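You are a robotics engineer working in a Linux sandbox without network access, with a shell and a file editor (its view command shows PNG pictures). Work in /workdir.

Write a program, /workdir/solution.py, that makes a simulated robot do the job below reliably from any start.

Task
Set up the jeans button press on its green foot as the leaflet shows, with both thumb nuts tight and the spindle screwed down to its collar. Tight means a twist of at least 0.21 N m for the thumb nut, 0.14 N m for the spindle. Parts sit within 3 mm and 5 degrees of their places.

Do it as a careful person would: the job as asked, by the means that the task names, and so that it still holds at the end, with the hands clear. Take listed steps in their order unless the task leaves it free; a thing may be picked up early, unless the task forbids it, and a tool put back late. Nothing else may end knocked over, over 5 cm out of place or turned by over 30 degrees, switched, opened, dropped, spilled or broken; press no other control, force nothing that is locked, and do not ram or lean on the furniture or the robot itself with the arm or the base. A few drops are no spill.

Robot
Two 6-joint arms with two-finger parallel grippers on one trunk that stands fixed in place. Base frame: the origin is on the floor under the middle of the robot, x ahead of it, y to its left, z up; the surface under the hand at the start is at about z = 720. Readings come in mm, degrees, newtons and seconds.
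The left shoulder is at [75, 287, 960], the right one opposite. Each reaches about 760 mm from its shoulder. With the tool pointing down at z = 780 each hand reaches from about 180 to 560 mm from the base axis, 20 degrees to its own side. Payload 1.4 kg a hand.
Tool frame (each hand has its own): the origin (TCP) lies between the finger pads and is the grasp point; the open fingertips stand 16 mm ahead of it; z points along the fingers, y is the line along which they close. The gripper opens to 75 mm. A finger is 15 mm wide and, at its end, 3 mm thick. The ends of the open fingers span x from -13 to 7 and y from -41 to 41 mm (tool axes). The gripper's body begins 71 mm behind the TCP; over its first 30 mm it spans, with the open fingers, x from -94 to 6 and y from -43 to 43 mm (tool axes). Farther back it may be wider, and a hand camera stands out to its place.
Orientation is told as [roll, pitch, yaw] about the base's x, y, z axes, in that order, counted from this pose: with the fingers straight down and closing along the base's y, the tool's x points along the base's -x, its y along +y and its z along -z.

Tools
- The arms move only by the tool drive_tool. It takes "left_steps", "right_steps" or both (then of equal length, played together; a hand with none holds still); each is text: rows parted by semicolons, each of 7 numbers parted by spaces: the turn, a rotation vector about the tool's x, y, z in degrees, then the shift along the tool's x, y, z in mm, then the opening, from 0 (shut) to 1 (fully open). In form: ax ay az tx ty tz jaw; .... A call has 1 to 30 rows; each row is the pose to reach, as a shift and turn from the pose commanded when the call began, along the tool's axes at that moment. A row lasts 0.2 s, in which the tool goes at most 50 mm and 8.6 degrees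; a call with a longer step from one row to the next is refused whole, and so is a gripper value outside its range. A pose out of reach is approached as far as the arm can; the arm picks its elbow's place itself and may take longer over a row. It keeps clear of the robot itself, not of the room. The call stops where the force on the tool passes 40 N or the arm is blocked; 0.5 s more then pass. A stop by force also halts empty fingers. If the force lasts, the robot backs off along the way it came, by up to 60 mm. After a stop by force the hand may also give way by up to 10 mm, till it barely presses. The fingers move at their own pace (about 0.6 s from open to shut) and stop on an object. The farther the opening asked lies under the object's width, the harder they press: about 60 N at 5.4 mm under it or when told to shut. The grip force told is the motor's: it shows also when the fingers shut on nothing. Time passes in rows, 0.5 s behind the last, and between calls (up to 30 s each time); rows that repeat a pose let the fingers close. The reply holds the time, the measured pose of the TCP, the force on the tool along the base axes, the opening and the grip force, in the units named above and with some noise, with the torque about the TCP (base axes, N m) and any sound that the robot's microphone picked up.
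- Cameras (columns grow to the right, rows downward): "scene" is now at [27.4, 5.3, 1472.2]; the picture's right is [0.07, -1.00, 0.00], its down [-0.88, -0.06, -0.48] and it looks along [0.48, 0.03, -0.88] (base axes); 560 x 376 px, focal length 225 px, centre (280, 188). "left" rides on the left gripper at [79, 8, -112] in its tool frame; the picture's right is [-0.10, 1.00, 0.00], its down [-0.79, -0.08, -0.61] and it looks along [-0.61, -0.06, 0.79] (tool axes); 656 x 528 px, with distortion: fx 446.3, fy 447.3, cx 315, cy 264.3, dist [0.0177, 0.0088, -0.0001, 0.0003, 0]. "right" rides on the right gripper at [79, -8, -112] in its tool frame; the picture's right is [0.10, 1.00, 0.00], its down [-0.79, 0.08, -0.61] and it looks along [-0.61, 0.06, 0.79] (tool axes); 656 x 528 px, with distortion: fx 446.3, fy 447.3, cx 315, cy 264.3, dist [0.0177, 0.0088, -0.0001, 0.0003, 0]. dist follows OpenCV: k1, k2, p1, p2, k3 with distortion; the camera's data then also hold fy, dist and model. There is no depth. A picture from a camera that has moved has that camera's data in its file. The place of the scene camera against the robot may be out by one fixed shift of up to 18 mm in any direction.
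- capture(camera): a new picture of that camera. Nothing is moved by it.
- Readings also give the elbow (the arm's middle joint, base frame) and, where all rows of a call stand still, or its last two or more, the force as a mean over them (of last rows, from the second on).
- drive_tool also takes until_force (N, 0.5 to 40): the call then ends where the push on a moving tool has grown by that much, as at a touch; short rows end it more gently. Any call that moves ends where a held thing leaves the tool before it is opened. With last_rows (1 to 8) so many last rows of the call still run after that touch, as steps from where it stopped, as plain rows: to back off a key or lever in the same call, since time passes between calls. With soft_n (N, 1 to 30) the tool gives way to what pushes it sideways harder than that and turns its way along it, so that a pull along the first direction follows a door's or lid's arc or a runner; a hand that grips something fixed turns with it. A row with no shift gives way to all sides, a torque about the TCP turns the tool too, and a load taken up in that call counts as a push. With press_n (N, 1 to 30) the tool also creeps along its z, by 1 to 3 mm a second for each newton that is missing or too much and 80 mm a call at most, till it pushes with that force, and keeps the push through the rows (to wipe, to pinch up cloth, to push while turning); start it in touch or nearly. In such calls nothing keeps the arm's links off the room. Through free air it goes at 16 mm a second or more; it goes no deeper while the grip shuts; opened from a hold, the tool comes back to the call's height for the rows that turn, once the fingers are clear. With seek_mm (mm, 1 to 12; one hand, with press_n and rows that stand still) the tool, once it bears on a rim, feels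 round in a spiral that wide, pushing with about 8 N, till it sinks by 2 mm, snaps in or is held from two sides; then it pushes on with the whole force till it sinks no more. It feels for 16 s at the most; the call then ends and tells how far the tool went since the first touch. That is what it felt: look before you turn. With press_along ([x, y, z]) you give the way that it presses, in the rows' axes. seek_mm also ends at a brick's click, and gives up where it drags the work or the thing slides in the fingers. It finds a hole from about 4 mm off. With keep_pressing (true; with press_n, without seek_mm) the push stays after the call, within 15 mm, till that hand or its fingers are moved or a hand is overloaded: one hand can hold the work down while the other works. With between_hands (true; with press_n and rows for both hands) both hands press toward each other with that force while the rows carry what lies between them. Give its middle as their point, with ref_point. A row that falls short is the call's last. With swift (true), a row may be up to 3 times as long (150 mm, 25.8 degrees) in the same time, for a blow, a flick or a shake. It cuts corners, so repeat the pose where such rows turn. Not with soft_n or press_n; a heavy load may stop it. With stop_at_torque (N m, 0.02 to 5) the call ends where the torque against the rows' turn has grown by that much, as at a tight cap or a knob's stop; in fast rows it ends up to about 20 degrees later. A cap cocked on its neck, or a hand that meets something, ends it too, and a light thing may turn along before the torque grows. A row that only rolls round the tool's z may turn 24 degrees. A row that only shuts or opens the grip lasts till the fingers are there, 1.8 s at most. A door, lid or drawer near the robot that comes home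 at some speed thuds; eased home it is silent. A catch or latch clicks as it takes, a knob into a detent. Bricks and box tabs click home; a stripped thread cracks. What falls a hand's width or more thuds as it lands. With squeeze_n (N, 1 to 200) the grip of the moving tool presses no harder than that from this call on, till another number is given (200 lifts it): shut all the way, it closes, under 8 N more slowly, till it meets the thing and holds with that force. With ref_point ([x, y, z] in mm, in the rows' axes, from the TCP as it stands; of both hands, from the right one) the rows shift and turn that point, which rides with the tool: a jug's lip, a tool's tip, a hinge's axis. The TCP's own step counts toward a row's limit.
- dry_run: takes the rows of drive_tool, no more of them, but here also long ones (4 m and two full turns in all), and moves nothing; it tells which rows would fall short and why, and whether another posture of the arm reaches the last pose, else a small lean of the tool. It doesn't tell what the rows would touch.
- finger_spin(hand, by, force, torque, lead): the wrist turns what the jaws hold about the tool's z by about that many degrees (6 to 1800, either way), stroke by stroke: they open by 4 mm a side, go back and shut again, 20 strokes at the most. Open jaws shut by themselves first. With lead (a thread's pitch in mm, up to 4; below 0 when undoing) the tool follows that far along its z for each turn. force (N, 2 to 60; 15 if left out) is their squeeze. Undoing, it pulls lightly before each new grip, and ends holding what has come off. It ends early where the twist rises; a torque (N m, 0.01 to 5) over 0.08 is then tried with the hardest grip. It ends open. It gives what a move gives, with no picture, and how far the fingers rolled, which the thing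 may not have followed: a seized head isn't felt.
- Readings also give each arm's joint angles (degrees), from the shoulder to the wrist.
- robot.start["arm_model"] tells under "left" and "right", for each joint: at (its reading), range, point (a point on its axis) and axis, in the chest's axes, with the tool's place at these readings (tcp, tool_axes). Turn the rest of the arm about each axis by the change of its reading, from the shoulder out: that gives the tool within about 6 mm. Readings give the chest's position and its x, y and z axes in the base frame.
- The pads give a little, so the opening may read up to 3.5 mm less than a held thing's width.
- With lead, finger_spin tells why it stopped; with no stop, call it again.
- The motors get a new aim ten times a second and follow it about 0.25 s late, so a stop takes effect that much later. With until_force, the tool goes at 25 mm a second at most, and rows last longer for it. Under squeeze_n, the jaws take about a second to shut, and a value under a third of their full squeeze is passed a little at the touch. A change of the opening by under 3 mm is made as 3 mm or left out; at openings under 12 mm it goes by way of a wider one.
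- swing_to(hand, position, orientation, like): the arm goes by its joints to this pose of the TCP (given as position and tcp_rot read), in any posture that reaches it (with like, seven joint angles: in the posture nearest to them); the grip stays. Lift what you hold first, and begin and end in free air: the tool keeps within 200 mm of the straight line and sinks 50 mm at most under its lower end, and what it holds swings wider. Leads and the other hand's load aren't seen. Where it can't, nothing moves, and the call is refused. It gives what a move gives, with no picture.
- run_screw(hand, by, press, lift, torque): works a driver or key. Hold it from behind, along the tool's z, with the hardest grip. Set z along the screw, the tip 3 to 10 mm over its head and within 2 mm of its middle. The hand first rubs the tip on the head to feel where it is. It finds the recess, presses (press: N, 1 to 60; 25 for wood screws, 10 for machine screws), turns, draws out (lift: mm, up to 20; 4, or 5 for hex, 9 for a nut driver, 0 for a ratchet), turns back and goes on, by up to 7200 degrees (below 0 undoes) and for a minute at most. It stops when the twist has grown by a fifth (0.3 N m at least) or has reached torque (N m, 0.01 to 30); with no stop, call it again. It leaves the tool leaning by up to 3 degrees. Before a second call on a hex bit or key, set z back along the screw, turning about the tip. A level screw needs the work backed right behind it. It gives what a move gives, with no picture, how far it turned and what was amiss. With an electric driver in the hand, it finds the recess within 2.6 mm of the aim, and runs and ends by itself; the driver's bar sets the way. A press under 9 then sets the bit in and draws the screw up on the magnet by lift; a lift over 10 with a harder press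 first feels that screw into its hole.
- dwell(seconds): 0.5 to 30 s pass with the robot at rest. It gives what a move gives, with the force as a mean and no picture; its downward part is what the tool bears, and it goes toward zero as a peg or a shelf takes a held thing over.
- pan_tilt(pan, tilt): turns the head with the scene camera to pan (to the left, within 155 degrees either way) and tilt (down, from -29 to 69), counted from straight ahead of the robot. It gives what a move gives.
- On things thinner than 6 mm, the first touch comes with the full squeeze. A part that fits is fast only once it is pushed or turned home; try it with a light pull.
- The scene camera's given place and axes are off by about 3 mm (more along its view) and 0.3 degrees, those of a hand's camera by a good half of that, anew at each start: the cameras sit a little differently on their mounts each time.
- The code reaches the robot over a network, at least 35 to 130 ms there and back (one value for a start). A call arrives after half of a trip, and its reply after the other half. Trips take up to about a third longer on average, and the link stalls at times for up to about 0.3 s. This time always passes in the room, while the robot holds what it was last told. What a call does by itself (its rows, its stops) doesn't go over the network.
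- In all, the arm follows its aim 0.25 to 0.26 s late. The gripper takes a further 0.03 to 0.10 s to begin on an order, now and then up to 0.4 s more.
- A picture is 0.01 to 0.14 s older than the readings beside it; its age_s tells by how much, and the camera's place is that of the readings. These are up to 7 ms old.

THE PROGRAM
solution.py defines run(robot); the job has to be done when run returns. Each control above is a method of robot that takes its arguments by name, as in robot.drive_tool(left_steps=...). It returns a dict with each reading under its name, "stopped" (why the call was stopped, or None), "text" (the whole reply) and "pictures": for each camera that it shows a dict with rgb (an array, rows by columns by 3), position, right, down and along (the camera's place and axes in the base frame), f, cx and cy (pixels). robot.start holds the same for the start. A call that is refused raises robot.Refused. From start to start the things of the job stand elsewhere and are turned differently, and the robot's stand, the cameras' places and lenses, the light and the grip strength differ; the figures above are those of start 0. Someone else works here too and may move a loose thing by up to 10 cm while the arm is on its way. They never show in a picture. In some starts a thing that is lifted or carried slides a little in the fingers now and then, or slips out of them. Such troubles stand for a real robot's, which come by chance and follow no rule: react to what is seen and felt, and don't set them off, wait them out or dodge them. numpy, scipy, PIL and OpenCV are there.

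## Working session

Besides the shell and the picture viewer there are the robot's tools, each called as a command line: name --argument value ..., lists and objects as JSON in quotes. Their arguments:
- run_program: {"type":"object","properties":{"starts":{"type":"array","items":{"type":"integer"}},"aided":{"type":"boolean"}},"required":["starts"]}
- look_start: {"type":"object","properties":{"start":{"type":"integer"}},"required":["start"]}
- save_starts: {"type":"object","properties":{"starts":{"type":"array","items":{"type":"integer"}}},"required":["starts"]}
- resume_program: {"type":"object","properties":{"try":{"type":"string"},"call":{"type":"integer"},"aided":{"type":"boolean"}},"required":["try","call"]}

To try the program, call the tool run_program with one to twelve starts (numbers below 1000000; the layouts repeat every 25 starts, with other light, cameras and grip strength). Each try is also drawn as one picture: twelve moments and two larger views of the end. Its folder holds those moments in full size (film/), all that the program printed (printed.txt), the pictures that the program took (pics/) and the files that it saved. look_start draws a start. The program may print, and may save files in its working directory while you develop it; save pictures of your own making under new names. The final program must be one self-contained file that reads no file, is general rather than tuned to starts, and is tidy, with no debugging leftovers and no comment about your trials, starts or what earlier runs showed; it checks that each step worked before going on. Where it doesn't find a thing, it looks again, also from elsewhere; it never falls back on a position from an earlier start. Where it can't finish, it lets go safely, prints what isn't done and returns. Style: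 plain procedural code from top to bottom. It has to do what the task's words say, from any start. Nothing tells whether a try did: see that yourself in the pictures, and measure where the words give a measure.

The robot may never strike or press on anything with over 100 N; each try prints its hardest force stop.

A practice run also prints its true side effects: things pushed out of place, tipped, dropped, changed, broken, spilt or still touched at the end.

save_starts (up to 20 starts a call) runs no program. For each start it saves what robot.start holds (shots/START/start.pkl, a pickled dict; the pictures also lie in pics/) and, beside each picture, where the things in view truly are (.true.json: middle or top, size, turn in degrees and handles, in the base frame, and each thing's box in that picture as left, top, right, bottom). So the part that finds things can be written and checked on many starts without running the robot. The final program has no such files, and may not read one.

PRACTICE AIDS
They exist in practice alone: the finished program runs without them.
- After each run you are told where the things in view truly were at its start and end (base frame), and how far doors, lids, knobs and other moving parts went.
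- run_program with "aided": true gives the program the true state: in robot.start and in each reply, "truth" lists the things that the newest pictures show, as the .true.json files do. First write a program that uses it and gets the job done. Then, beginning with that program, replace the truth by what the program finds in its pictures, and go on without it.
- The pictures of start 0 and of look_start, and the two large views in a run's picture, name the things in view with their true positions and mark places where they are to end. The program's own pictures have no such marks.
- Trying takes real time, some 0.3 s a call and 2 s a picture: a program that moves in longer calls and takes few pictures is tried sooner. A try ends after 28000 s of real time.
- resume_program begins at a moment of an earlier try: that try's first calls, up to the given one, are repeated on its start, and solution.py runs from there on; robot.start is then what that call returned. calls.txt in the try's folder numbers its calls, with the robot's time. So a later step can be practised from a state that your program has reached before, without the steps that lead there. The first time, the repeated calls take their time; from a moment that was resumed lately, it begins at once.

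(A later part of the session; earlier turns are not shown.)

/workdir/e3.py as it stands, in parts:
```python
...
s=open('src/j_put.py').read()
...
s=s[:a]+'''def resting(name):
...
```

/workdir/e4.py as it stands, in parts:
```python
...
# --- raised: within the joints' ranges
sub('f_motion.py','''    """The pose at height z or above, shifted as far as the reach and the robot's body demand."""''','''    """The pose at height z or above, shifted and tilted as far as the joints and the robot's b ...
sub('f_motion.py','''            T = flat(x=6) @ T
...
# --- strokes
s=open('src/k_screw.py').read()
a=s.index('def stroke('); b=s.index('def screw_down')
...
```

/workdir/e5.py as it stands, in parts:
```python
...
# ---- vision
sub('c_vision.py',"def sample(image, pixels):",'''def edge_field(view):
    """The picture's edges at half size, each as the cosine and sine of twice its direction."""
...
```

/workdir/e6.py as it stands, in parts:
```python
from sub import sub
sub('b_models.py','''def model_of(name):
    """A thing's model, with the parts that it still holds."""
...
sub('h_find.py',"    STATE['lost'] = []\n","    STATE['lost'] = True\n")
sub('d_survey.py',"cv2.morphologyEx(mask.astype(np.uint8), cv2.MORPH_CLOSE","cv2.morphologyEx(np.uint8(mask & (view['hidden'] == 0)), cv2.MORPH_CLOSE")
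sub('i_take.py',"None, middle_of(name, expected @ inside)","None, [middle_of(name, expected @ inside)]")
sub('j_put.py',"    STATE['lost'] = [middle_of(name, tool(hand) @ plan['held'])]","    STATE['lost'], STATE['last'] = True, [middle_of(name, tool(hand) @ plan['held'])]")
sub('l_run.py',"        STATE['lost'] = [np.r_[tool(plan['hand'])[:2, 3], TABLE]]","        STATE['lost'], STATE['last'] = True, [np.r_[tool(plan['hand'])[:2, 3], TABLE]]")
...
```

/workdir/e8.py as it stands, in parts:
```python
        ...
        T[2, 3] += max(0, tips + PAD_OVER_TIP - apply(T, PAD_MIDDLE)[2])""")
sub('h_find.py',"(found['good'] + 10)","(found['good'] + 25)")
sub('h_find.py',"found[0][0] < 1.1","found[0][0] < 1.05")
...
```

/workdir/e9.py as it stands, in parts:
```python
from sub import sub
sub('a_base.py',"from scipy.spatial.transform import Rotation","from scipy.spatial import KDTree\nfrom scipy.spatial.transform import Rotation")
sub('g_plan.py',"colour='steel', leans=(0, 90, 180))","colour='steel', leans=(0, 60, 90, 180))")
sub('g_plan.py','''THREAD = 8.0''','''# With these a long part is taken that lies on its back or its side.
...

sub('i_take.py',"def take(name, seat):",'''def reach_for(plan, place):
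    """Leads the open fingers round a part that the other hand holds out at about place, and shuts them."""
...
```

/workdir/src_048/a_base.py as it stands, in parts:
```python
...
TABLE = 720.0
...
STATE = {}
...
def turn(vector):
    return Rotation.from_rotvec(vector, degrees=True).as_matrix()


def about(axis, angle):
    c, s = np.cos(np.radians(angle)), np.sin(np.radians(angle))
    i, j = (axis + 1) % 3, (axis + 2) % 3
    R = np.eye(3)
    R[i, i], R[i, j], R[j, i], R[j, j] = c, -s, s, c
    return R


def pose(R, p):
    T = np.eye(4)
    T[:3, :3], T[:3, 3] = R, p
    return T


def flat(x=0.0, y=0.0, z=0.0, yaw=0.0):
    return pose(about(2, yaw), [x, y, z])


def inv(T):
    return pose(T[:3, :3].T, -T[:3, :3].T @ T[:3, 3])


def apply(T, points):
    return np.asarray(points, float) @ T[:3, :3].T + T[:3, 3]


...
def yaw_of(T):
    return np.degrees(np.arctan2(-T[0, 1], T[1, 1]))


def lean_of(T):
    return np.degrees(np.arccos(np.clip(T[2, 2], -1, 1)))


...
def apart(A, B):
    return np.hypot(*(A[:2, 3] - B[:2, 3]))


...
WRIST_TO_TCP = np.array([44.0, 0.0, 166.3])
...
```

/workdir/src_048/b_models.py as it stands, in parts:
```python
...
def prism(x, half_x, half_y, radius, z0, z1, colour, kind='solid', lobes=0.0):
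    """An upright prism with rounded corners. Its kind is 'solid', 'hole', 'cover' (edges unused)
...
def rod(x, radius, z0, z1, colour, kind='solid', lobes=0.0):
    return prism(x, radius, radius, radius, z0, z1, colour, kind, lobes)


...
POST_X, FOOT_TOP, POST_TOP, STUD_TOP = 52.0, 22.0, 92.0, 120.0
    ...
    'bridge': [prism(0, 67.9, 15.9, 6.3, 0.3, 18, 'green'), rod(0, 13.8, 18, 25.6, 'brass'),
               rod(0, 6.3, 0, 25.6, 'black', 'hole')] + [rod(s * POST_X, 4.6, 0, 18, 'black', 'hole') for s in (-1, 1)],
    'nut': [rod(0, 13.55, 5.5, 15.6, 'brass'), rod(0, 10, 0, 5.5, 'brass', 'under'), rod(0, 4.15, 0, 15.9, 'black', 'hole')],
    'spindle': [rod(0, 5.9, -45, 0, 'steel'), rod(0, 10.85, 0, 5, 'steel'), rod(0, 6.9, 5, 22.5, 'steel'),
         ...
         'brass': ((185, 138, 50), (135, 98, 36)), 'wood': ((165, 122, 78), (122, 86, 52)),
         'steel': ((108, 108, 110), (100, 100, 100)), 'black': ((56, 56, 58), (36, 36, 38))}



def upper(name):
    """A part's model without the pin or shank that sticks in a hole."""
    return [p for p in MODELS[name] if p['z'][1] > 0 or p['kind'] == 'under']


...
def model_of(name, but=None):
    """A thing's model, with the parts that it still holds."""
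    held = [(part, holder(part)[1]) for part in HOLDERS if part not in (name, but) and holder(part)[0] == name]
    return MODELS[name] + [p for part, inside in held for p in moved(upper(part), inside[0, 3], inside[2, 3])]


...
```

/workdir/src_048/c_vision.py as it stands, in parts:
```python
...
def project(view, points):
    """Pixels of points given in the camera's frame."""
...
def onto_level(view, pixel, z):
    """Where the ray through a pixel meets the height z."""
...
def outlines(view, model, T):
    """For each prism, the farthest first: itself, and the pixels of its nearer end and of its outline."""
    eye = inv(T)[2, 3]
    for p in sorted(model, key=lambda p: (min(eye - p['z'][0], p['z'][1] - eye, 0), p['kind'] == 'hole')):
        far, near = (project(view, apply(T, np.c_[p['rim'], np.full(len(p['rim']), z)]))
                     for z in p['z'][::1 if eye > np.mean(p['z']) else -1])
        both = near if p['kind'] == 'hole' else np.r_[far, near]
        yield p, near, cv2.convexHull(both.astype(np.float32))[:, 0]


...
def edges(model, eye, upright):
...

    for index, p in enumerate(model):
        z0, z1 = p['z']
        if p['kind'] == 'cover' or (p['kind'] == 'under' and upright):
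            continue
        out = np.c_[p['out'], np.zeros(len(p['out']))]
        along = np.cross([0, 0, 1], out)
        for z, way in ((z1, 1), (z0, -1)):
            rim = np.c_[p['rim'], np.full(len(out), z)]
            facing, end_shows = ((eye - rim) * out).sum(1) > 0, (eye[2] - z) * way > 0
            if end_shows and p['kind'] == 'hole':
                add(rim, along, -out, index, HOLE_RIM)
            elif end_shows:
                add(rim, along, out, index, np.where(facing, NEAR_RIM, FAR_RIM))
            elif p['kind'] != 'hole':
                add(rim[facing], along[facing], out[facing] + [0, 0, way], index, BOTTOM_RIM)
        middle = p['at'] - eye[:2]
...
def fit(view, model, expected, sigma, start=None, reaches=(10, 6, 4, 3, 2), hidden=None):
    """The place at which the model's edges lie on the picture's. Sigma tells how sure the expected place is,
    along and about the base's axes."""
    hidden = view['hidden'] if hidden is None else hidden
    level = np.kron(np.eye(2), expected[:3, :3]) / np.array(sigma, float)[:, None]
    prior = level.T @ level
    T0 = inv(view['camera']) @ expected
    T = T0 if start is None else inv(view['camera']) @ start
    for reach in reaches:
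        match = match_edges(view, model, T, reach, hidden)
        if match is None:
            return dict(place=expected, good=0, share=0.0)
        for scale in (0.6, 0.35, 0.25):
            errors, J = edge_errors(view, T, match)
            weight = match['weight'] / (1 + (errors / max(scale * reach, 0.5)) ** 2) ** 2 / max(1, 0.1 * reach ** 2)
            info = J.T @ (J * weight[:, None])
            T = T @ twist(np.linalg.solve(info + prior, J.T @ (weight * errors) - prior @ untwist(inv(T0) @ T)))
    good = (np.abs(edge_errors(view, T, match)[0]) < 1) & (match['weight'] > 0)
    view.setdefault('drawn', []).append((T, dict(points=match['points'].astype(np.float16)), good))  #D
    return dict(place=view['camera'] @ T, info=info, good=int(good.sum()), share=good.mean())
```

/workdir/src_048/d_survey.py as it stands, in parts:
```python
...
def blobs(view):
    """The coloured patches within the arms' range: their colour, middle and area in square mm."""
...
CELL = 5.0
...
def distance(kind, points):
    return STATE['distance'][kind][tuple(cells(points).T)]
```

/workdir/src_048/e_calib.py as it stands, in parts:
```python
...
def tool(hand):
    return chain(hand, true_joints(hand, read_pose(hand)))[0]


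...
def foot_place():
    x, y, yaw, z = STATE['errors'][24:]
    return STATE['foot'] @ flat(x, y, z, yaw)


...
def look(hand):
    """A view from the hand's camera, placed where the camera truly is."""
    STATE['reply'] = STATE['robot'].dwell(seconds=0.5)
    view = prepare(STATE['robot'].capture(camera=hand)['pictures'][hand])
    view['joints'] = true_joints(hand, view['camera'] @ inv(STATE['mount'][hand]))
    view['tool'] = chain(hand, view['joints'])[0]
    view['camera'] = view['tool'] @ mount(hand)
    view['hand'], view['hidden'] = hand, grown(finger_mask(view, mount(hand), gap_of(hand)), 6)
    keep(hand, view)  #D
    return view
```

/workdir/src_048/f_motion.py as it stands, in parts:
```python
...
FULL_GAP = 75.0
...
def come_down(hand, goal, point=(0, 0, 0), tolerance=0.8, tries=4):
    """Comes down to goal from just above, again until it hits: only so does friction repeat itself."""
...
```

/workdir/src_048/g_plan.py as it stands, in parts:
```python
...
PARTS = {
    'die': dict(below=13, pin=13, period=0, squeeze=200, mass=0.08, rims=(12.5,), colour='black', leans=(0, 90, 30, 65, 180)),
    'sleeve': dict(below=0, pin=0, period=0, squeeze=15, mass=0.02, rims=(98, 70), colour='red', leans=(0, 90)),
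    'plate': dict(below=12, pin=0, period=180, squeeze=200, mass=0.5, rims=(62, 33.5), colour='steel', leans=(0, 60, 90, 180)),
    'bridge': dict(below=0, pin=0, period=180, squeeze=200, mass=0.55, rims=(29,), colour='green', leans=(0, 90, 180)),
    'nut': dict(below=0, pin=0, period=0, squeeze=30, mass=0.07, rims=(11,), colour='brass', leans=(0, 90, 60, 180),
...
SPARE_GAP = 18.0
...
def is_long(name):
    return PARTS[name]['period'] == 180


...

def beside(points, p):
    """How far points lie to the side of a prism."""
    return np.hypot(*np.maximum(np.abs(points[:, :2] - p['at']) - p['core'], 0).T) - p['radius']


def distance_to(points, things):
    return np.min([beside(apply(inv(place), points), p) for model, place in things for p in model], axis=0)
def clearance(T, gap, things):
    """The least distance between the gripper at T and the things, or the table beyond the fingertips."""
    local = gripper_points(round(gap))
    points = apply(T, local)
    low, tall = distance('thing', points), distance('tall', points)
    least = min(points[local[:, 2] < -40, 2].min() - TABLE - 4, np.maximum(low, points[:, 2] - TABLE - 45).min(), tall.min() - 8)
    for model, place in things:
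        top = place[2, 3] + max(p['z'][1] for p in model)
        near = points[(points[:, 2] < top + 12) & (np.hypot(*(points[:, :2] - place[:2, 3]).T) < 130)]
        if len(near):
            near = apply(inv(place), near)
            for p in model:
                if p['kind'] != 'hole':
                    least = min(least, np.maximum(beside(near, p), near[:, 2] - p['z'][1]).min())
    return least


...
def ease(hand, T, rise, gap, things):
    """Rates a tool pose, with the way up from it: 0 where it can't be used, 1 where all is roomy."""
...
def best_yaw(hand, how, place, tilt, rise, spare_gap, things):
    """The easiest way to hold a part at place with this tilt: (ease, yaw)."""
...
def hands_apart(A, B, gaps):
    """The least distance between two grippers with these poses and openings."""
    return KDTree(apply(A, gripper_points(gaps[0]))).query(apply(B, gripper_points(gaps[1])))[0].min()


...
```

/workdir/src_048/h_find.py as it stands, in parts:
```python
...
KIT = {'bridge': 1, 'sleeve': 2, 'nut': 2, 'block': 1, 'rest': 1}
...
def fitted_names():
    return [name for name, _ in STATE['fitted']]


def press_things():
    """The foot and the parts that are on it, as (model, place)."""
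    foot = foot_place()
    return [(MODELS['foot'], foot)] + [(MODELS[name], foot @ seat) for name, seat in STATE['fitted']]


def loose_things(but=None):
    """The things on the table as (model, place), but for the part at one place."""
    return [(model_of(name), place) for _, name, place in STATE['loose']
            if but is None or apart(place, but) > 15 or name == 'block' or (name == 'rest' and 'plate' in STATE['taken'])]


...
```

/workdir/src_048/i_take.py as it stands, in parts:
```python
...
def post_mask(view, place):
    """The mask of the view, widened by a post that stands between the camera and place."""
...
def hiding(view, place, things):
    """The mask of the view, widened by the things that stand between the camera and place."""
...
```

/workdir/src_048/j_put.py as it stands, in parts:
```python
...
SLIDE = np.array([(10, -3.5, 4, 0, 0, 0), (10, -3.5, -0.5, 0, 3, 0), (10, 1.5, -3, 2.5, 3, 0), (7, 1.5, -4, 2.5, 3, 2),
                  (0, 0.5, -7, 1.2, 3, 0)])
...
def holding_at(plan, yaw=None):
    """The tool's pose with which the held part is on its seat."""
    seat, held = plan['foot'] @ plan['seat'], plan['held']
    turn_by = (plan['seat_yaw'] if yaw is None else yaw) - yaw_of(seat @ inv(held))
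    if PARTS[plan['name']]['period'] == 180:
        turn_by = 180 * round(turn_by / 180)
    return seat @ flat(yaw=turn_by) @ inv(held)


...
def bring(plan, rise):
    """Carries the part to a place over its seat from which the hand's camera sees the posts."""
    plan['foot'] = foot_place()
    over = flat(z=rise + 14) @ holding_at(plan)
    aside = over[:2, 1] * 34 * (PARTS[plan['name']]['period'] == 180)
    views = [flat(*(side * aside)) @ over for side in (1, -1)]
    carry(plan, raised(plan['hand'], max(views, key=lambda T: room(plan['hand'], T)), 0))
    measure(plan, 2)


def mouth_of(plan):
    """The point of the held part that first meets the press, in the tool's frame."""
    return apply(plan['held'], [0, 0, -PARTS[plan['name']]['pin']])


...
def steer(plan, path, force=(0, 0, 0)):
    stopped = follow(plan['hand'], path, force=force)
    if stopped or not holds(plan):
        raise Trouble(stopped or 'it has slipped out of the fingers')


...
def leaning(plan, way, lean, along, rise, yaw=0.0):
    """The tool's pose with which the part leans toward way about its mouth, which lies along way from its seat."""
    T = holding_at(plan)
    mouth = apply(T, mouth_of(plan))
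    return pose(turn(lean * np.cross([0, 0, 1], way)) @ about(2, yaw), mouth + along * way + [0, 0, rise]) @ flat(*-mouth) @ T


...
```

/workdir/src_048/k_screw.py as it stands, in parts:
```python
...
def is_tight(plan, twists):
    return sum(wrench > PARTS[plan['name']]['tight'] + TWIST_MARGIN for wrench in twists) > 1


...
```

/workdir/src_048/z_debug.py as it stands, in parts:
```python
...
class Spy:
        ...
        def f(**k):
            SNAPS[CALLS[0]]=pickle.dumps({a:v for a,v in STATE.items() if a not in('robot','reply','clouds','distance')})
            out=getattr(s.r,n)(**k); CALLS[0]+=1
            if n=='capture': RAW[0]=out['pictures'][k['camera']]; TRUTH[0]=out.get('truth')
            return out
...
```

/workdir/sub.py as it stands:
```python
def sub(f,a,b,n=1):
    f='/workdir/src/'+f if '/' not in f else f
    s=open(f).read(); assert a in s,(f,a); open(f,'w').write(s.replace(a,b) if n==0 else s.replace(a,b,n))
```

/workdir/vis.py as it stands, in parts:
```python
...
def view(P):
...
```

```bash
cd /workdir; cat src/l_run.py src/z_debug.py
```

```text
# ---------------------------------------------------------------- the job

STEPS = [('die', flat(z=FOOT_TOP)), ('sleeve', flat(-POST_X, 0, FOOT_TOP)), ('sleeve', flat(POST_X, 0, FOOT_TOP)),
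         ('plate', flat(z=FOOT_TOP + 36)), ('bridge', flat(z=POST_TOP)), ('nut', flat(-POST_X, 0, POST_TOP + 18)),
         ('nut', flat(POST_X, 0, POST_TOP + 18)), ('spindle', flat(z=POST_TOP + 26))]
PATIENCE = 1200.0   # seconds for one part


def start_state(robot):
    STATE.clear()
    STATE.update({'robot': robot, 'reply': robot.start, 'errors': np.zeros(28), 'foot views': [], 'head shift': flat(),
                  'head': None, 'adrift': set(SIDE), 'clouds': {}, 'fitted': [], 'loose': [], 'taken': set(),
                  'distance': {'tall': np.full(MAP_SIZE, 500.0)}, 'plan': None})
    STATE['command'] = {hand: read_pose(hand) for hand in SIDE}
    STATE['mount'] = {hand: inv(read_pose(hand)) @ camera_pose(robot.start['pictures'][hand]) for hand in SIDE}
    STATE['gap'] = {hand: FULL_GAP for hand in SIDE}
    STATE['load'] = {hand: 0.0 for hand in SIDE}
    STATE['bias'] = {hand: np.zeros(6) for hand in SIDE}
    STATE['strain'] = {hand: np.zeros(6) for hand in SIDE}


def carrying():
    plan = STATE['plan']
    return bool(plan and holds(plan) and STATE['load'][plan['hand']])


def free_hand():
    """Puts what the hand carries on the table. Fingers that carry nothing open and rise."""
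    plan = STATE['plan']
    if carrying():
        name, T = plan['name'], tool(plan['hand'])
        now = lean_of(T @ plan['held'])
        for lean in [0] * int(now < 45 and name != 'spindle') + [PARTS[name]['leans'][1]] * (not is_long(name)) + [now]:
            plan['down'] = plan_down(plan, T, lean, [])
            if plan['down'] is not None:
                return set_down(plan)
        raise Trouble('there is no room to put it down')
    if plan:
        STATE['lost'], STATE['last'] = True, [np.r_[tool(plan['hand'])[:2, 3], TABLE]]
        let_go(plan, 8)


def rise_on_press(name, seat):
    """How high the part stands over its seat, or None if it isn't there. One that sits badly is noted as astray."""
    plan = dict(name=name, seat=seat, foot=foot_place())
    view = look_at(apply(foot_place() @ seat, [0, 0, 15]), max(clear_height(), TABLE + seat[2, 3] + 100))
    rises = np.r_[np.arange(0, PARTS[name]['rims'][-1] - 4, 8), PARTS[name]['rims']]
    seen = seen_on_seat(view, plan, rises) if view else None
    if seen is None:
        return None
    if apart(seen, flat()) < 3 and lean_of(seen) < 5 and seen[2, 3] < 1.4 * resting(name) + 2.5:
        return seen[2, 3]
    STATE['astray'] = foot_place() @ seat @ seen
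    return None


def fit_part(name, seat):
    """Tries until the part is on its seat. After a trouble it looks anew where the part is."""
    STATE.update(astray=None, lost=False, last=[], tried=dict(take=[], turn=[]))
    near_press, failures, began = False, 0, STATE['reply']['time_s']
    for attempt in range(12):
        if STATE['reply']['time_s'] > began + PATIENCE:
            break
        try:
            if STATE['plan'] and not (carrying() and 'seat' in STATE['plan'] and failures % 2):
                free_hand()
            STATE['lost'] |= attempt > 1
            rise = rise_on_press(name, seat) if near_press and not STATE['plan'] else None
            if rise is None:
                plan = STATE['plan'] or take(name, seat)
                near_press, failures = True, failures + 1
                (start_nut if name == 'nut' else put_on)(plan)
            if 'pitch' in PARTS[name]:
                screw_down(name, seat, THREAD - 1 if rise is None else rise)
            say('FITTED', name, attempt)  #D
            return
        except (Trouble, STATE['robot'].Refused) as trouble:
            print('The %s: %s.' % (name, str(trouble).split(' (the readings')[0].split(';')[0]))
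            say('TROUBLE', name, trouble, truth(name))  #D
    raise Trouble('the %s does not get to its place' % name)


def withdraw():
    """Frees the hands and takes them away from the work."""
    for step in [free_hand] * 2 + [partial(park, hand) for hand in SIDE] * 2:
        try:
            step()
        except (Trouble, STATE['robot'].Refused) as trouble:
            print('While withdrawing: %s.' % trouble)


def run(robot):
    start_state(robot)
    try:
        find_foot()
        for name, seat in STEPS:
            fit_part(name, seat)
            STATE['fitted'].append((name, seat))
        print('The press is set up.')
    except (Trouble, robot.Refused) as trouble:
        print('Stopped, as %s. Not done: %s.' % (trouble, ', '.join(name for name, _ in STEPS[len(STATE['fitted']):])))
    withdraw()
    head_view(0, 58)  #D

import pickle, time, zlib
np.set_printoptions(precision=1, suppress=True, linewidth=220)
def drawn(view, scale=1, last=9):
    im=np.clip(view['rgb'][:,:,::-1],0,255).astype(np.uint8); im=cv2.resize(im,None,fx=scale,fy=scale,interpolation=cv2.INTER_CUBIC)
    cs,_=cv2.findContours(cv2.resize(view['hidden'],None,fx=scale,fy=scale),cv2.RETR_LIST,cv2.CHAIN_APPROX_NONE); cv2.drawContours(im,cs,-1,(255,128,0),1)
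    for T,M,good in view.get('drawn',[])[-last:]:
        uv=(project(view,apply(T,M['points']))+.5)*scale-.5
        for p,g in zip(uv,good): cv2.circle(im,tuple(int(round(x)) for x in p),1,(0,255,255) if g else (255,0,255),-1)
    return im[::-1,::-1].copy()
import copy, traceback
KEPT=[]; DEBUG=open('debug.txt','a',buffering=1) if __name__!='dev' else None
def say(*a):
    print('[%d %.0f]'%(CALLS[0],STATE['reply']['time_s']),*[round(float(x),2) if isinstance(x,(float,np.floating)) else ({k:round(float(v),2) if isinstance(v,(float,np.floating)) else v for k,v in x.items()} if isinstance(x,dict) else x) for x in a],file=DEBUG)
SNAPS={}; CALLS=[0]; TRACE=[]; TRUTH=[None]; RAW=[None]
def trace(hand,options):
    r=STATE['reply']; TRACE.append(dict(call=CALLS[0],hand=hand,cmd=STATE['command'][hand].copy(),read=read_pose(hand),tool=tool(hand),options=options,F=r[hand+'_wrist_force'],T=r[hand+'_torque'],gap=gap_of(hand),grip=r[hand+'_gripper_force'],stopped=r['stopped'],t=r['time_s'],text=extra(r)))
    if 'sound' in r['text'] or 'heard' in r['text']: say('   SOUND',extra(r))
def rep(plan, tag):
    h = plan['hand']; r = STATE['reply']
    say(tag, 'rise', rise_of(plan), 'xy', (tool(h) @ plan['held'])[:2, 3] - (plan['foot'] @ plan['seat'])[:2, 3], 'lag', lag(h), 'T', r[h + '_torque'][2], 'F', r[h + '_wrist_force'][2], 'gap', gap_of(h), r[h + '_gripper_force'])
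def extra(r):
    return ' | '.join(l for l in r['text'].splitlines() if not l.startswith(('time_s','left_','right_','chest','head pan')))
def restore(robot):
    import zlib,base64
    STATE.clear(); STATE.update(pickle.loads(zlib.decompress(base64.b64decode(SAVED[1])))); CALLS[0]=SAVED[0]
    STATE.update(robot=robot,reply=robot.start,clouds={}); STATE.setdefault('strain',{h:np.zeros(6) for h in SIDE}); STATE['distance']={k:m.astype(float) for k,m in STATE['distance'].items()}
def truth(name):
    return [(t['centre'],t['yaw'],t.get('tilt')) for t in TRUTH[0] or [] if name in t['name']]
def keep(hand,view):
    KEPT.append(dict(call=CALLS[0],hand=hand,raw={k:x for k,x in RAW[0].items() if k!='rgb'},truth=TRUTH[0],gap=gap_of(hand) if hand in SIDE else 0,camera=view['camera'],tool=view.get('tool'),joints=view.get('joints'),drawn=view.setdefault('drawn',[]),hidden=zlib.compress(np.packbits(view['hidden']).tobytes())))
class Spy:
    def __init__(s,r): s.r=r; s.start=r.start; s.Refused=r.Refused
    def __getattr__(s,n):
        def f(**k):
            SNAPS[CALLS[0]]=pickle.dumps({a:v for a,v in STATE.items() if a not in('robot','reply','clouds','distance')})
            out=getattr(s.r,n)(**k); CALLS[0]+=1
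            if n=='capture': RAW[0]=out['pictures'][k['camera']]; TRUTH[0]=out.get('truth')
            return out
        return f
def snapshot():
    return copy.deepcopy({k:v for k,v in STATE.items() if k not in('robot','reply','clouds')})
def debug_run(f):
    def g(robot):
        try: f(Spy(robot))
        except Exception: print(traceback.format_exc()[-160:]); say(traceback.format_exc()[-1200:])
        pickle.dump(dict(snaps=SNAPS,trace=TRACE,state=snapshot(),views=KEPT),open('log.pkl','wb'))
    return g
run=debug_run(run)
```

```bash
cd /workdir; python3 build.py final; awk 'length>120 {print FILENAME": "FNR": "length": "$0}' solution.py | cut -c1-260; cat t_syn.py; cat sub.py
```

```text
2086 lines
solution.py: 152: 121:     """What the arm has to spare at this true tool pose: degrees in its tightest joint, or mm of reach or to the body."""
solution.py: 209: 125:     'nut': [rod(0, 13.55, 5.5, 15.6, 'brass'), rod(0, 10, 0, 5.5, 'brass', 'under'), rod(0, 4.15, 0, 15.9, 'black', 'hole')],
solution.py: 213: 124:     'rest': [prism(0, 59.8, 24.8, 1, 0.3, 5.2, 'wood')] + [prism(s * 30, 5.8, 22.6, 1, 5.2, 21.8, 'wood') for s in (-1, 1)],
solution.py: 245: 122:     return min(apply(place, np.c_[p['rim'], np.full(len(p['rim']), z)])[:, 2].min() for p in MODELS[name] for z in p['z'])
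solution.py: 426: 124:         if p['kind'] == 'hole' or p['lobes'] or np.linalg.norm(np.maximum(np.abs(middle) - p['core'], 0)) < p['radius'] + 1:
solution.py: 478: 124:         way = onto_level(view, project(view, apply(T, [middle]))[0] + shift, apply(place, middle)[2]) - apply(place, middle)
solution.py: 496: 121:     points, tangents, outward, index, role, pixels = (a[shows] for a in (points, tangents, outward, index, role, pixels))
solution.py: 627: 123:     """Maps the distances to what is no part of the kit: to any thing, to tall things, and to the end of the bare table."""
solution.py: 630: 124:     plain = (np.ptp(view['rgb'], axis=2) < 22) & (cv2.morphologyEx(grey, cv2.MORPH_BLACKHAT, np.ones((5, 5), np.uint8)) < 7)
solution.py: 637: 134:     STATE['distance'] = {kind: cv2.distanceTransform((~mask).astype(np.uint8), cv2.DIST_L2, 5) * CELL for kind, mask in masks.items()}
solution.py: 767: 123:         text = '; '.join(' '.join('%.4f' % v for v in (*row[3:], *row[:3], STATE['gap'][hand] / FULL_GAP)) for row in rows)
solution.py: 927: 126:     'die': dict(below=13, pin=13, period=0, squeeze=200, mass=0.08, rims=(12.5,), colour='black', leans=(0, 90, 30, 65, 180)),
solution.py: 929: 127:     'plate': dict(below=12, pin=0, period=180, squeeze=200, mass=0.5, rims=(62, 33.5), colour='steel', leans=(0, 60, 90, 180)),
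solution.py: 933: 125:     'spindle': dict(below=45, pin=45, period=60, squeeze=200, mass=0.12, rims=(45,), colour='black', leans=(0, 77, 107, 180),
solution.py: 978: 121:         points += [(x, y, z) for z in (-71, -85, -101) for x in np.linspace(-94, 6, 15) for y in np.linspace(-43, 43, 13)
solution.py: 980: 125:         points += [(-44 + 36 * np.cos(a), 36 * np.sin(a), z) for z in range(-110, -210, -12) for a in np.arange(0, 6.2, 0.3)]
solution.py: 982: 137:         points += [(86 + 10 * a - 7 * b, y, -121 + 7.6 * a + 9 * b) for a, b in product((-1, 0, 1), repeat=2) for y in range(-21, 22, 7)]
solution.py: 1001: 129:     least = min(points[local[:, 2] < -40, 2].min() - TABLE - 4, np.maximum(low, points[:, 2] - TABLE - 45).min(), tall.min() - 8)
solution.py: 1082: 121:     """Each grip for a part, with each hand and tilt. Rated best are the usual grip and tilt, and what has not failed."""
solution.py: 1116: 132:             rating, yaw = best_yaw(way['hand'], way['how'], place, way['tilt'], PARTS[way['name']]['below'] + 25, SPARE_GAP, things)
solution.py: 1138: 128:     tipped = sorted((U for U in tipped if abs(lean_of(U @ held) - lean) < 12), key=lambda U: abs(lean_of(U @ held) - lean) // 2)
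solution.py: 1190: 135:         if all(hands_apart(giver @ flat(z=-a), taker @ flat(z=-b), gaps) > 9 for a, b in ((0, 0), (0, 30), (30, 0), (0, 70), (70, 0))):
solution.py: 1194: 135:             if all(room(hand, T) > 10 and SIDE[hand] * apply(T, -WRIST_TO_TCP)[1] > 60 and T[2, 3] > TABLE + 240 for hand, T in poses):
solution.py: 1263: 122:             if but is None or apart(place, but) > 15 or name == 'block' or (name == 'rest' and 'plate' in STATE['taken'])]
solution.py: 1278: 132:     seen = [s for s in sorted(seen, key=lambda s: -s[0]) if np.abs(apply(inv(foot_place()), s[2][:3, 3])[:2] / [100, 50]).max() > 1]
solution.py: 1279: 125:     return [s for name, count in KIT.items() for s in [s for s in seen if s[1] == name][:count - fitted_names().count(name)]]
solution.py: 1290: 127:         return point[0, 2] > 0 and 8 < row < press.shape[0] - 8 and 8 < column < press.shape[1] - 8 and not unseen[row, column]
solution.py: 1325: 129:     for model, place in press_things() + [(model_of(thing, name), place) for _, thing, place in STATE['loose'] if thing != name]:
solution.py: 1352: 125:     levels = TABLE + np.array([0, 12, 24] + [seat[2, 3]] * bool(apart(flat(*point), foot_place()) < 110 and seat[2, 3] > 30))
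solution.py: 1372: 122:     """Points at which a lost part may be: where it was last, in its holder, at patches of its colour, and round about."""
solution.py: 1376: 137:     patches = [middle for seen, middle, area in blobs(view) if seen == colour and 100 < area < (9000 if PARTS[name]['period'] else 2600)]
solution.py: 1378: 127:     return last + homes + patches[:5] + [near + apply(flat(yaw=yaw), [75, 0, 0]) for near in last for yaw in range(0, 360, 60)]
solution.py: 1461: 124:         if 20 < apart(post, place) and apart(post, eye) < apart(place, eye) and apply(inv(eye) @ post, [0, 0, 110])[2] > 25:
solution.py: 1479: 127:     fits = [fit(view, model, T, sigma, reaches=(12, 8, 6, 4, 3, 2), hidden=hiding(view, T, things)) for T in (start, expected)]
solution.py: 1512: 122:     """Measures how the part lies in the tool's frame, also after it has slid. Returns the share of its edges that fit."""
solution.py: 1524: 127:             if found['share'] > least and found['good'] > 25 and found['good'] * found['share'] > best['good'] * best['share']:
solution.py: 1575: 130:         found = max((fit(view, model, place, [5] * 3 + [3] * 3, start) for start in starts), key=lambda f: f['good'] * f['share'])
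solution.py: 1741: 126:     return pose(turn(lean * np.cross([0, 0, 1], way)) @ about(2, yaw), mouth + along * way + [0, 0, rise]) @ flat(*-mouth) @ T
solution.py: 1750: 121:     """The ways in which the part may lean for a slide. Best are roomy ones along the view, where pictures tell least."""
solution.py: 1755: 122:         rating = ease(plan['hand'], leaning(plan, way, SLIDE[0, 0], 0, rim - 4), 18, plan['how']['width'], press_things())
solution.py: 1764: 126:     come_down(plan['hand'], leaning(plan, way, SLIDE[0, 0], forward * SLIDE[0, 1], rim + SLIDE[0, 2]), mouth_of(plan), 1.2, 2)
solution.py: 1772: 129:             path.append(leaning(plan, way, lean, forward * along, max(rim + rise, rest - 1), wiggle * np.sin(2 * np.pi * share)))
solution.py: 1798: 125:         steer(plan, [leaning(plan, way, rock, 0, level) for way in ways] + [leaning(plan, ways[0], 0, 0, level)], [0, 0, -4])
solution.py: 1828: 122:     """Looks in the view for the part at about these heights over its seat. Returns its pose against the seat, or None."""
solution.py: 1833: 130:     fits = [fit(view, upper(name), seat @ flat(z=rise, yaw=yaw), sigma, reaches=(10, 8, 6, 4, 3, 2), hidden=post_mask(view, seat))
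solution.py: 1909: 121:         plans.append(dict(way, ease=rating, seat=seat, foot=foot_place(), seat_yaw=first, first=first, last=first - span,
solution.py: 1939: 127:             if is_tight(plan, bearing) or wrench < max(bearing) - 0.08 or apart(before, tool(plan['hand']) @ plan['held']) > 4:
from dev import *
import sys,time,io,contextlib
_r=pickle.load(open('shots/0/start.pkl','rb')); STATE['reply']=_r; STATE['mount']={h:inv(read_pose(h))@camera_pose(_r['pictures'][h]) for h in SIDE}
FEET=[flat(x,y,TABLE) for x in (417,467,517) for y in (50,50,50,100,100,150)]+[flat(472,-47,TABLE,-45),flat(472,-118,TABLE,-45)]*2
def far(T): return min(np.hypot(*(T[:3,3]-arm_base(h))[:2]) for h in SIDE)
def make(seed):
    rng=np.random.default_rng(seed); F=FEET[rng.integers(len(FEET))]
    things=[(MODELS['foot'],F@flat(yaw=90))]; loose=[]
    def put(name,draw,pts,gap):
        for _ in range(3000):
            T=F@draw()
            P=apply(T,pts); L=apply(inv(F),P)
            if far(T)<738 and distance_to(P,things).min()>gap and L[:,0].max()<215 and L[:,0].min()>-205: 
                things.append((MODELS[name],T)); loose.append((1,name,T)); return
    U=rng.uniform; bar=lambda h:[(x,0,0) for x in np.linspace(-h,h,9)]
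    put('block',lambda:flat(U(-60,175),U(-290,-120),0,-90+U(-40,40)),bar(70),55)
    put('rest',lambda:flat(U(-10,175),U(115,295),0,90+U(-38,38)),bar(60),50)
    put('bridge',lambda:flat(U(-180,185),U(-100,370),0,U(0,360)),bar(55),42)
    for _ in range(2): put('sleeve',lambda:flat(U(-180,188),U(-175,362)),[(0,0,0)],48)
    for _ in range(2): put('nut',lambda:flat(U(-175,190),U(-345,100)),[(0,0,0)],48)
    g=np.c_[np.indices(MAP_SIZE).reshape(2,-1).T*CELL+MAP_CORNER,np.zeros(np.prod(MAP_SIZE))]; L=apply(inv(F),g).reshape(*MAP_SIZE,3)
    tall=(L[...,0]>238)|(L[...,1]>440); thing=tall|((L[...,1]<-400)&(np.abs(L[...,0])<100)); edge=thing|(L[...,0]<-220)
    d={k:cv2.distanceTransform(np.uint8(~m),cv2.DIST_L2,5)*CELL for k,m in dict(thing=thing,tall=tall,edge=edge).items()}
    STATE.update(errors=np.zeros(28),clouds=STATE.get('clouds',{}),fitted=[],foot=F@flat(yaw=90),distance=d,taken=set(),load={h:0 for h in SIDE},loose=loose,tried=dict(take=[],turn=[]))
    return F
def check(seed):
    F=make(seed); out=''
    for name,seat in STEPS:
        seen_as,inside=holder(name); c=[x for x in STATE['loose'] if x[1]==seen_as]
        ways=ways_to_seat(name,seat)
        ps=[(plan_take(name,x[2]@inside,ways),x) for x in c]
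        p,x=max(ps,key=lambda p:(p[0] or {'ease':0})['ease'])
        P=x[2]@inside; h=min(SIDE,key=lambda h:np.hypot(*(P[:3,3]-arm_base(h))[:2]))
        what='%s(%d,%d d%d a%d)'%(name,P[0,3],P[1,3],far(P),wrap(yaw_of(P)-heading(h,P[:3,3]),180))
        if not p: out+=' NONE '+what+('' if ways else ' no ways')
        elif best_viewpoint(p['hand'],apply(x[2],[0,0,15]),p['yaw'],5,890) is None: out+=' NOVIEW '+what
        elif p['ease']<0.03 and 'down' not in p or p['ease']<0.0005: out+=' low %.4f '%p['ease']+what
        elif 'down' in p and p['how'] is not GRIPS[name]: out+=' [%s %d,%d,%d]'%(name,p['how']['tip'],p['how']['shift'],p['how']['roll'])
        if name not in('die','plate'): STATE['loose']=[y for y in STATE['loose'] if y is not x or name=='spindle']
        STATE['fitted'].append((name,seat)); STATE['taken'].add(name)
    print(seed,F[:2,3].round(),out,flush=True) if out else print(seed,'ok',flush=True)
if __name__=='__main__':
    for seed in (range(*map(int,sys.argv[1].split(':'))) if ':' in sys.argv[1] else map(int,sys.argv[1:])): check(seed)
def sub(f,a,b,n=1):
    f='/workdir/src/'+f if '/' not in f else f
    s=open(f).read(); assert a in s,(f,a); open(f,'w').write(s.replace(a,b) if n==0 else s.replace(a,b,n))
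```

```bash
cd /workdir; cat > e10.py <<'EOF'
from sub import sub
def S(f,a,b): sub(f,a,b)
S('a_base.py','''"""What the arm has to spare at this true tool pose: degrees in its tightest joint, or mm of reach or to the body."""''',
 '''"""What the arm has to spare at a true tool pose: degrees in its tightest joint, mm of reach or to the body."""''')
S('b_models.py',"""rod(0, 10, 0, 5.5, 'brass', 'under'), rod(0, 4.15, 0, 15.9, 'black', 'hole')],""","""rod(0, 10, 0, 5.5, 'brass', 'under'),
            rod(0, 4.15, 0, 15.9, 'black', 'hole')],""")
S('b_models.py',"""0.3, 5.2, 'wood')] + [prism(s * 30""","""0.3, 5.2, 'wood')]
            + [prism(s * 30""")
S('b_models.py',"""               rod(0, 6.3, 0, 25.6, 'black', 'hole')] + [rod(s * POST_X, 4.6""","""               rod(0, 6.3, 0, 25.6, 'black', 'hole')]
              + [rod(s * POST_X, 4.6""")
S('b_models.py',"""((56, 56, 58), (36, 36, 38))}



def upper""","""((56, 56, 58), (36, 36, 38))}


def rim_at(p, z):
    return np.c_[p['rim'], np.full(len(p['rim']), z)]


def upper""")
S('b_models.py',"apply(place, np.c_[p['rim'], np.full(len(p['rim']), z)])[:, 2].min()","apply(place, rim_at(p, z))[:, 2].min()")
S('c_vision.py',"""        far, near = (project(view, apply(T, np.c_[p['rim'], np.full(len(p['rim']), z)]))
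                     for z in p['z'][::1 if eye > np.mean(p['z']) else -1])""","""        far, near = (project(view, apply(T, rim_at(p, z))) for z in p['z'][::1 if eye > np.mean(p['z']) else -1])""")
S('c_vision.py',"rim = np.c_[p['rim'], np.full(len(out), z)]","rim = rim_at(p, z)")
S('c_vision.py',"""        if p['kind'] == 'hole' or p['lobes'] or np.linalg.norm(np.maximum(np.abs(middle) - p['core'], 0)) < p['radius'] + 1:""",
"""        if p['kind'] == 'hole' or p['lobes'] or beside(eye[None], p)[0] < 1:""")
S('g_plan.py','''def beside(points, p):
    """How far points lie to the side of a prism."""
    return np.hypot(*np.maximum(np.abs(points[:, :2] - p['at']) - p['core'], 0).T) - p['radius']


''','')
S('b_models.py','''def upper(name):''','''def beside(points, p):
    """How far points lie to the side of a prism."""
    return np.hypot(*np.maximum(np.abs(points[:, :2] - p['at']) - p['core'], 0).T) - p['radius']


def upper(name):''')
S('c_vision.py',"""        way = onto_level(view, project(view, apply(T, [middle]))[0] + shift, apply(place, middle)[2]) - apply(place, middle)""",
"""        point = apply(place, middle)
        way = onto_level(view, project(view, apply(T, [middle]))[0] + shift, point[2]) - point""")
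S('c_vision.py',"""    points, tangents, outward, index, role, pixels = (a[shows] for a in (points, tangents, outward, index, role, pixels))""",
"""    points, tangents, outward, index, role = (a[shows] for a in (points, tangents, outward, index, role))
    pixels = pixels[shows]""")
S('d_survey.py','''"""Maps the distances to what is no part of the kit: to any thing, to tall things, and to the end of the bare table."""''',
 '''"""Maps the distances to what is no part of the kit: to any thing, to tall things, to the bare table's end."""''')
S('d_survey.py',"""    plain = (np.ptp(view['rgb'], axis=2) < 22) & (cv2.morphologyEx(grey, cv2.MORPH_BLACKHAT, np.ones((5, 5), np.uint8)) < 7)""",
"""    marks = cv2.morphologyEx(grey, cv2.MORPH_BLACKHAT, np.ones((5, 5), np.uint8))
    plain = (np.ptp(view['rgb'], axis=2) < 22) & (marks < 7)""")
S('d_survey.py',"""cv2.DIST_L2, 5) * CELL for kind, mask in masks.items()}""","""cv2.DIST_L2, 5) * CELL
                         for kind, mask in masks.items()}""")
S('e_calib.py',"""    return view


""","""    return view
""")
S('f_motion.py',"""        text = '; '.join(' '.join('%.4f' % v for v in (*row[3:], *row[:3], STATE['gap'][hand] / FULL_GAP)) for row in rows)""",
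"""        jaw = STATE['gap'][hand] / FULL_GAP
        text = '; '.join(' '.join('%.4f' % v for v in (*row[3:], *row[:3], jaw)) for row in rows)""")
S('g_plan.py',"""rims=(12.5,), colour='black', leans""","""rims=(12.5,), colour='black',
                leans""")
S('g_plan.py',"""rims=(62, 33.5), colour='steel', leans""","""rims=(62, 33.5), colour='steel',
                  leans""")
S('g_plan.py',"""colour='black', leans=(0, 77, 107, 180),
                    pitch""","""colour='black',
                    leans=(0, 77, 107, 180), pitch""")
S('g_plan.py',"""        points += [(x, y, z) for z in (-71, -85, -101) for x in np.linspace(-94, 6, 15) for y in np.linspace(-43, 43, 13)
                   if x in (-94, 6) or abs(y) == 43]
        points += [(-44 + 36 * np.cos(a), 36 * np.sin(a), z) for z in range(-110, -210, -12) for a in np.arange(0, 6.2, 0.3)]
        points += [(x, y, -108) for x in range(0, 66, 7) for y in (-16, -8, 0, 8, 16)]
        points += [(86 + 10 * a - 7 * b, y, -121 + 7.6 * a + 9 * b) for a, b in product((-1, 0, 1), repeat=2) for y in range(-21, 22, 7)]""",
"""        points += [(x, y, z) for z in (-71, -85, -101) for x in np.linspace(-94, 6, 15)
                   for y in np.linspace(-43, 43, 13) if x in (-94, 6) or abs(y) == 43]
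        points += [(-44 + 36 * np.cos(a), 36 * np.sin(a), z)
                   for z in range(-110, -210, -12) for a in np.arange(0, 6.2, 0.3)]
        points += [(x, y, -108) for x in range(0, 66, 7) for y in (-16, -8, 0, 8, 16)]
        points += [(86 + 10 * a - 7 * b, y, -121 + 7.6 * a + 9 * b)
                   for a, b in product((-1, 0, 1), repeat=2) for y in range(-21, 22, 7)]""")
S('g_plan.py',"""    low, tall = distance('thing', points), distance('tall', points)
    least = min(points[local[:, 2] < -40, 2].min() - TABLE - 4, np.maximum(low, points[:, 2] - TABLE - 45).min(), tall.min() - 8)""",
"""    low = np.maximum(distance('thing', points), points[:, 2] - TABLE - 45)
    least = min(points[local[:, 2] < -40, 2].min() - TABLE - 4, low.min(), distance('tall', points).min() - 8)""")
S('g_plan.py','''"""Each grip for a part, with each hand and tilt. Rated best are the usual grip and tilt, and what has not failed."""''',
 '''"""Each grip for a part, with each hand and tilt. The usual grip and tilt rate best, unless they have failed."""''')
S('g_plan.py',"""            rating, yaw = best_yaw(way['hand'], way['how'], place, way['tilt'], PARTS[way['name']]['below'] + 25, SPARE_GAP, things)""",
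"""            rise = PARTS[way['name']]['below'] + 25
            rating, yaw = best_yaw(way['hand'], way['how'], place, way['tilt'], rise, SPARE_GAP, things)""")
S('g_plan.py',"""    tipped = sorted((U for U in tipped if abs(lean_of(U @ held) - lean) < 12), key=lambda U: abs(lean_of(U @ held) - lean) // 2)""",
"""    tipped = [U for U in tipped if abs(lean_of(U @ held) - lean) < 12]
    tipped.sort(key=lambda U: abs(lean_of(U @ held) - lean) // 2)""")
S('g_plan.py',"""        if all(hands_apart(giver @ flat(z=-a), taker @ flat(z=-b), gaps) > 9 for a, b in ((0, 0), (0, 30), (30, 0), (0, 70), (70, 0))):""",
"""        backs = (0, 0), (0, 30), (30, 0), (0, 70), (70, 0)
        if all(hands_apart(giver @ flat(z=-a), taker @ flat(z=-b), gaps) > 9 for a, b in backs):""")
S('g_plan.py',"""apply(T, -WRIST_TO_TCP)[1] > 60 and T[2, 3] > TABLE + 240 for hand, T in poses):""","""apply(T, -WRIST_TO_TCP)[1] > 60 and T[2, 3] > TABLE + 240
                   for hand, T in poses):""")
S('h_find.py',"""    return [(model_of(name), place) for _, name, place in STATE['loose']
            if but is None or apart(place, but) > 15 or name == 'block' or (name == 'rest' and 'plate' in STATE['taken'])]""",
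"""    stays = ['block', 'rest'] if 'plate' in STATE['taken'] else ['block']
    return [(model_of(name), place) for _, name, place in STATE['loose']
            if but is None or apart(place, but) > 15 or name in stays]""")
S('h_find.py',"""    seen = [s for s in sorted(seen, key=lambda s: -s[0]) if np.abs(apply(inv(foot_place()), s[2][:3, 3])[:2] / [100, 50]).max() > 1]
    return [s for name, count in KIT.items() for s in [s for s in seen if s[1] == name][:count - fitted_names().count(name)]]""",
"""    kit = []
    for likeness, name, place in sorted(seen, key=lambda s: -s[0]):
        x, y = (inv(foot_place()) @ place)[:2, 3]
        count = (fitted_names() + [known for _, known, _ in kit]).count(name)
        if (abs(x) > 100 or abs(y) > 50) and count < KIT.get(name, 0):
            kit.append((likeness, name, place))
    return kit""")
S('h_find.py',"""        return point[0, 2] > 0 and 8 < row < press.shape[0] - 8 and 8 < column < press.shape[1] - 8 and not unseen[row, column]""",
"""        inside = point[0, 2] > 0 and 8 < row < press.shape[0] - 8 and 8 < column < press.shape[1] - 8
        return inside and not unseen[row, column]""")
S('h_find.py',"""    for model, place in press_things() + [(model_of(thing, name), place) for _, thing, place in STATE['loose'] if thing != name]:""",
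"""    others = [(model_of(thing, name), place) for _, thing, place in STATE['loose'] if thing != name]
    for model, place in press_things() + others:""")
S('h_find.py',"""    levels = TABLE + np.array([0, 12, 24] + [seat[2, 3]] * bool(apart(flat(*point), foot_place()) < 110 and seat[2, 3] > 30))
""","""    levels = [TABLE, TABLE + 12, TABLE + 24]
    if apart(flat(*point), foot_place()) < 110 and seat[2, 3] > 30:
        levels.append(TABLE + seat[2, 3])
""")
S('h_find.py','''"""Points at which a lost part may be: where it was last, in its holder, at patches of its colour, and round about."""''',
 '''"""Points at which a lost part may be: where it was last, in its holder, at patches of its colour, round about."""''')
S('h_find.py',"""    patches = [middle for seen, middle, area in blobs(view) if seen == colour and 100 < area < (9000 if PARTS[name]['period'] else 2600)]
""","""    most = 9000 if PARTS[name]['period'] else 2600
    patches = [middle for seen, middle, area in blobs(view) if seen == colour and 100 < area < most]
""")
S('h_find.py',"""    return last + homes + patches[:5] + [near + apply(flat(yaw=yaw), [75, 0, 0]) for near in last for yaw in range(0, 360, 60)]""",
"""    around = [near + apply(flat(yaw=yaw), [75, 0, 0]) for near in last for yaw in range(0, 360, 60)]
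    return last + homes + patches[:5] + around""")
S('i_take.py',"""        if 20 < apart(post, place) and apart(post, eye) < apart(place, eye) and apply(inv(eye) @ post, [0, 0, 110])[2] > 25:""",
"""        between = apart(post, place) > 20 and apart(post, eye) < apart(place, eye)
        if between and apply(inv(eye) @ post, [0, 0, 110])[2] > 25:""")
S('i_take.py',"""    fits = [fit(view, model, T, sigma, reaches=(12, 8, 6, 4, 3, 2), hidden=hiding(view, T, things)) for T in (start, expected)]
    found = max(fits, key=lambda f: f['good'] * f['share'])""","""    fits = [fit(view, model, T, sigma, reach=12, hidden=hiding(view, T, things)) for T in (start, expected)]
    found = max(fits, key=merit)""")
S('i_take.py','''"""Measures how the part lies in the tool's frame, also after it has slid. Returns the share of its edges that fit."""''',
 '''"""Measures how the part lies in the tool's frame, also after it has slid. Returns the share of edges that fit."""''')
S('i_take.py',"found['good'] * found['share'] > best['good'] * best['share']","merit(found) > merit(best)")
S('i_take.py',"key=lambda f: f['good'] * f['share'])","key=merit)")
S('c_vision.py',"""share=good.mean())
""","""share=good.mean())


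def merit(found):
    return found['good'] * found['share']
""")
S('j_put.py',"""    return pose(turn(lean * np.cross([0, 0, 1], way)) @ about(2, yaw), mouth + along * way + [0, 0, rise]) @ flat(*-mouth) @ T""",
"""    R = turn(lean * np.cross([0, 0, 1], way)) @ about(2, yaw)
    return pose(R, mouth + along * way + [0, 0, rise]) @ flat(*-mouth) @ T""")
S('j_put.py','''"""The ways in which the part may lean for a slide. Best are roomy ones along the view, where pictures tell least."""
    rated = []
    for yaw in (0, 180) if PARTS[plan['name']]['period'] == 180 else range(0, 360, 45):
        across = yaw_of(plan['foot']) + 90 if PARTS[plan['name']]['period'] == 180 else yaw_of(holding_at(plan))
        way = apply(flat(yaw=across + yaw), [1, 0, 0])
        rating = ease(plan['hand'], leaning(plan, way, SLIDE[0, 0], 0, rim - 4), 18, plan['how']['width'], press_things())
''','''"""The ways in which the part may lean to slide. Best are roomy ones along the view, where pictures tell least."""
    rated, long = [], is_long(plan['name'])
    across = yaw_of(plan['foot']) + 90 if long else yaw_of(holding_at(plan))
    for yaw in range(0, 360, 180 if long else 45):
        way = apply(flat(yaw=across + yaw), [1, 0, 0])
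        T = leaning(plan, way, SLIDE[0, 0], 0, rim - 4)
        rating = ease(plan['hand'], T, 18, plan['how']['width'], press_things())
''')
S('j_put.py',"""    come_down(plan['hand'], leaning(plan, way, SLIDE[0, 0], forward * SLIDE[0, 1], rim + SLIDE[0, 2]), mouth_of(plan), 1.2, 2)
""","""    lean, along, rise = SLIDE[0, :3]
    come_down(plan['hand'], leaning(plan, way, lean, forward * along, rim + rise), mouth_of(plan), 1.2, 2)
""")
S('j_put.py',"""            path.append(leaning(plan, way, lean, forward * along, max(rim + rise, rest - 1), wiggle * np.sin(2 * np.pi * share)))
""","""            yaw = wiggle * np.sin(2 * np.pi * share)
            path.append(leaning(plan, way, lean, forward * along, max(rim + rise, rest - 1), yaw))
""")
S('j_put.py',"""        steer(plan, [leaning(plan, way, rock, 0, level) for way in ways] + [leaning(plan, ways[0], 0, 0, level)], [0, 0, -4])
""","""        circle = [leaning(plan, way, rock, 0, level) for way in ways]
        steer(plan, circle + [leaning(plan, ways[0], 0, 0, level)], [0, 0, -4])
""")
S('j_put.py','''"""Looks in the view for the part at about these heights over its seat. Returns its pose against the seat, or None."""''',
 '''"""Looks for the part at about these heights over its seat. Returns its pose against the seat, or None."""''')
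S('j_put.py',"""sigma, reaches=(10, 8, 6, 4, 3, 2), hidden=post_mask(view, seat))""","""sigma, reach=10, hidden=post_mask(view, seat))""")
S('j_put.py',"(PARTS[plan['name']]['period'] == 180)","is_long(plan['name'])")
S('j_put.py',"if PARTS[plan['name']]['period'] == 180:","if is_long(plan['name']):")
S('k_screw.py',"""        plans.append(dict(way, ease=rating, seat=seat, foot=foot_place(), seat_yaw=first, first=first, last=first - span,
                          held=""","""        plans.append(dict(way, ease=rating, seat=seat, foot=foot_place(), seat_yaw=first, first=first,
                          last=first - span, held=""")
S('k_screw.py',"""            if is_tight(plan, bearing) or wrench < max(bearing) - 0.08 or apart(before, tool(plan['hand']) @ plan['held']) > 4:
""","""            slips = wrench < max(bearing) - 0.08 or apart(before, tool(plan['hand']) @ plan['held']) > 4
            if slips or is_tight(plan, bearing):
""")
EOF
python3 e10.py; grep -n "reaches" src/*.py | cut -c1-200
```

```text
src/c_vision.py:286:def fit(view, model, expected, sigma, start=None, reaches=(10, 6, 4, 3, 2), hidden=None):
src/c_vision.py:294:    for reach in reaches:
src/h_find.py:94:    found = fit(view, MODELS[name], place, [1.5] * 3 + [2] * 3, reaches=(6, 4, 3, 2))
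src/h_find.py:106:            place = fit(view, MODELS[name], start, [8, 8, 3, 6, 6, 8], reaches=(10, 8, 6, 4, 3, 2))['place']
src/h_find.py:171:    found = fit(view, MODELS['foot'], place, [30, 30, 30, 8, 8, 8], reaches=(20, 14, 10, 6, 4, 3, 2))
src/i_take.py:27:    fits = [fit(view, model, T, sigma, reaches=(12, 8, 6, 4, 3, 2), hidden=hiding(view, T, things)) for T in (start, expected)]
src/i_take.py:67:    best = fit(view, MODELS[name], place, [sigma] * 3 + [0.7 * sigma] * 3, reaches=(8, 6, 4, 3, 2), hidden=hidden)
src/i_take.py:72:            found = fit(view, MODELS[name], start, [3] * 5 + [0.7 * sigma], reaches=(12, 8, 6, 4, 3, 2), hidden=hidden)
src/j_put.py:29:    found = fit(view, model, foot, [sigma] * 3 + turning, reaches=(8, 6, 4, 3, 2), hidden=hidden)
src/j_put.py:210:    fits = [fit(view, upper(name), seat @ flat(z=rise, yaw=yaw), sigma, reaches=(10, 8, 6, 4, 3, 2), hidden=post_mask(view, seat))Traceback (most recent call last):
  File "/workdir/e10.py", line 54, in <module>
    S('e_calib.py',"""    return view
    ~^^^^^^^^^^^^^^^^^^^^^^^^^^^^^^^^
    
    
    
    
    ""","""    return view
    ^^^^^^^^^^^^^^^^^^^^^^
    """)
    ^^^^
  File "/workdir/e10.py", line 2, in S
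    def S(f,a,b): sub(f,a,b)
                  ~~~^^^^^^^
  File "/workdir/sub.py", line 3, in sub
    s=open(f).read(); assert a in s,(f,a); open(f,'w').write(s.replace(a,b) if n==0 else s.replace(a,b,n))
                             ^^^^^^
AssertionError: ('/workdir/src/e_calib.py', '    return view\n\n\n')
```

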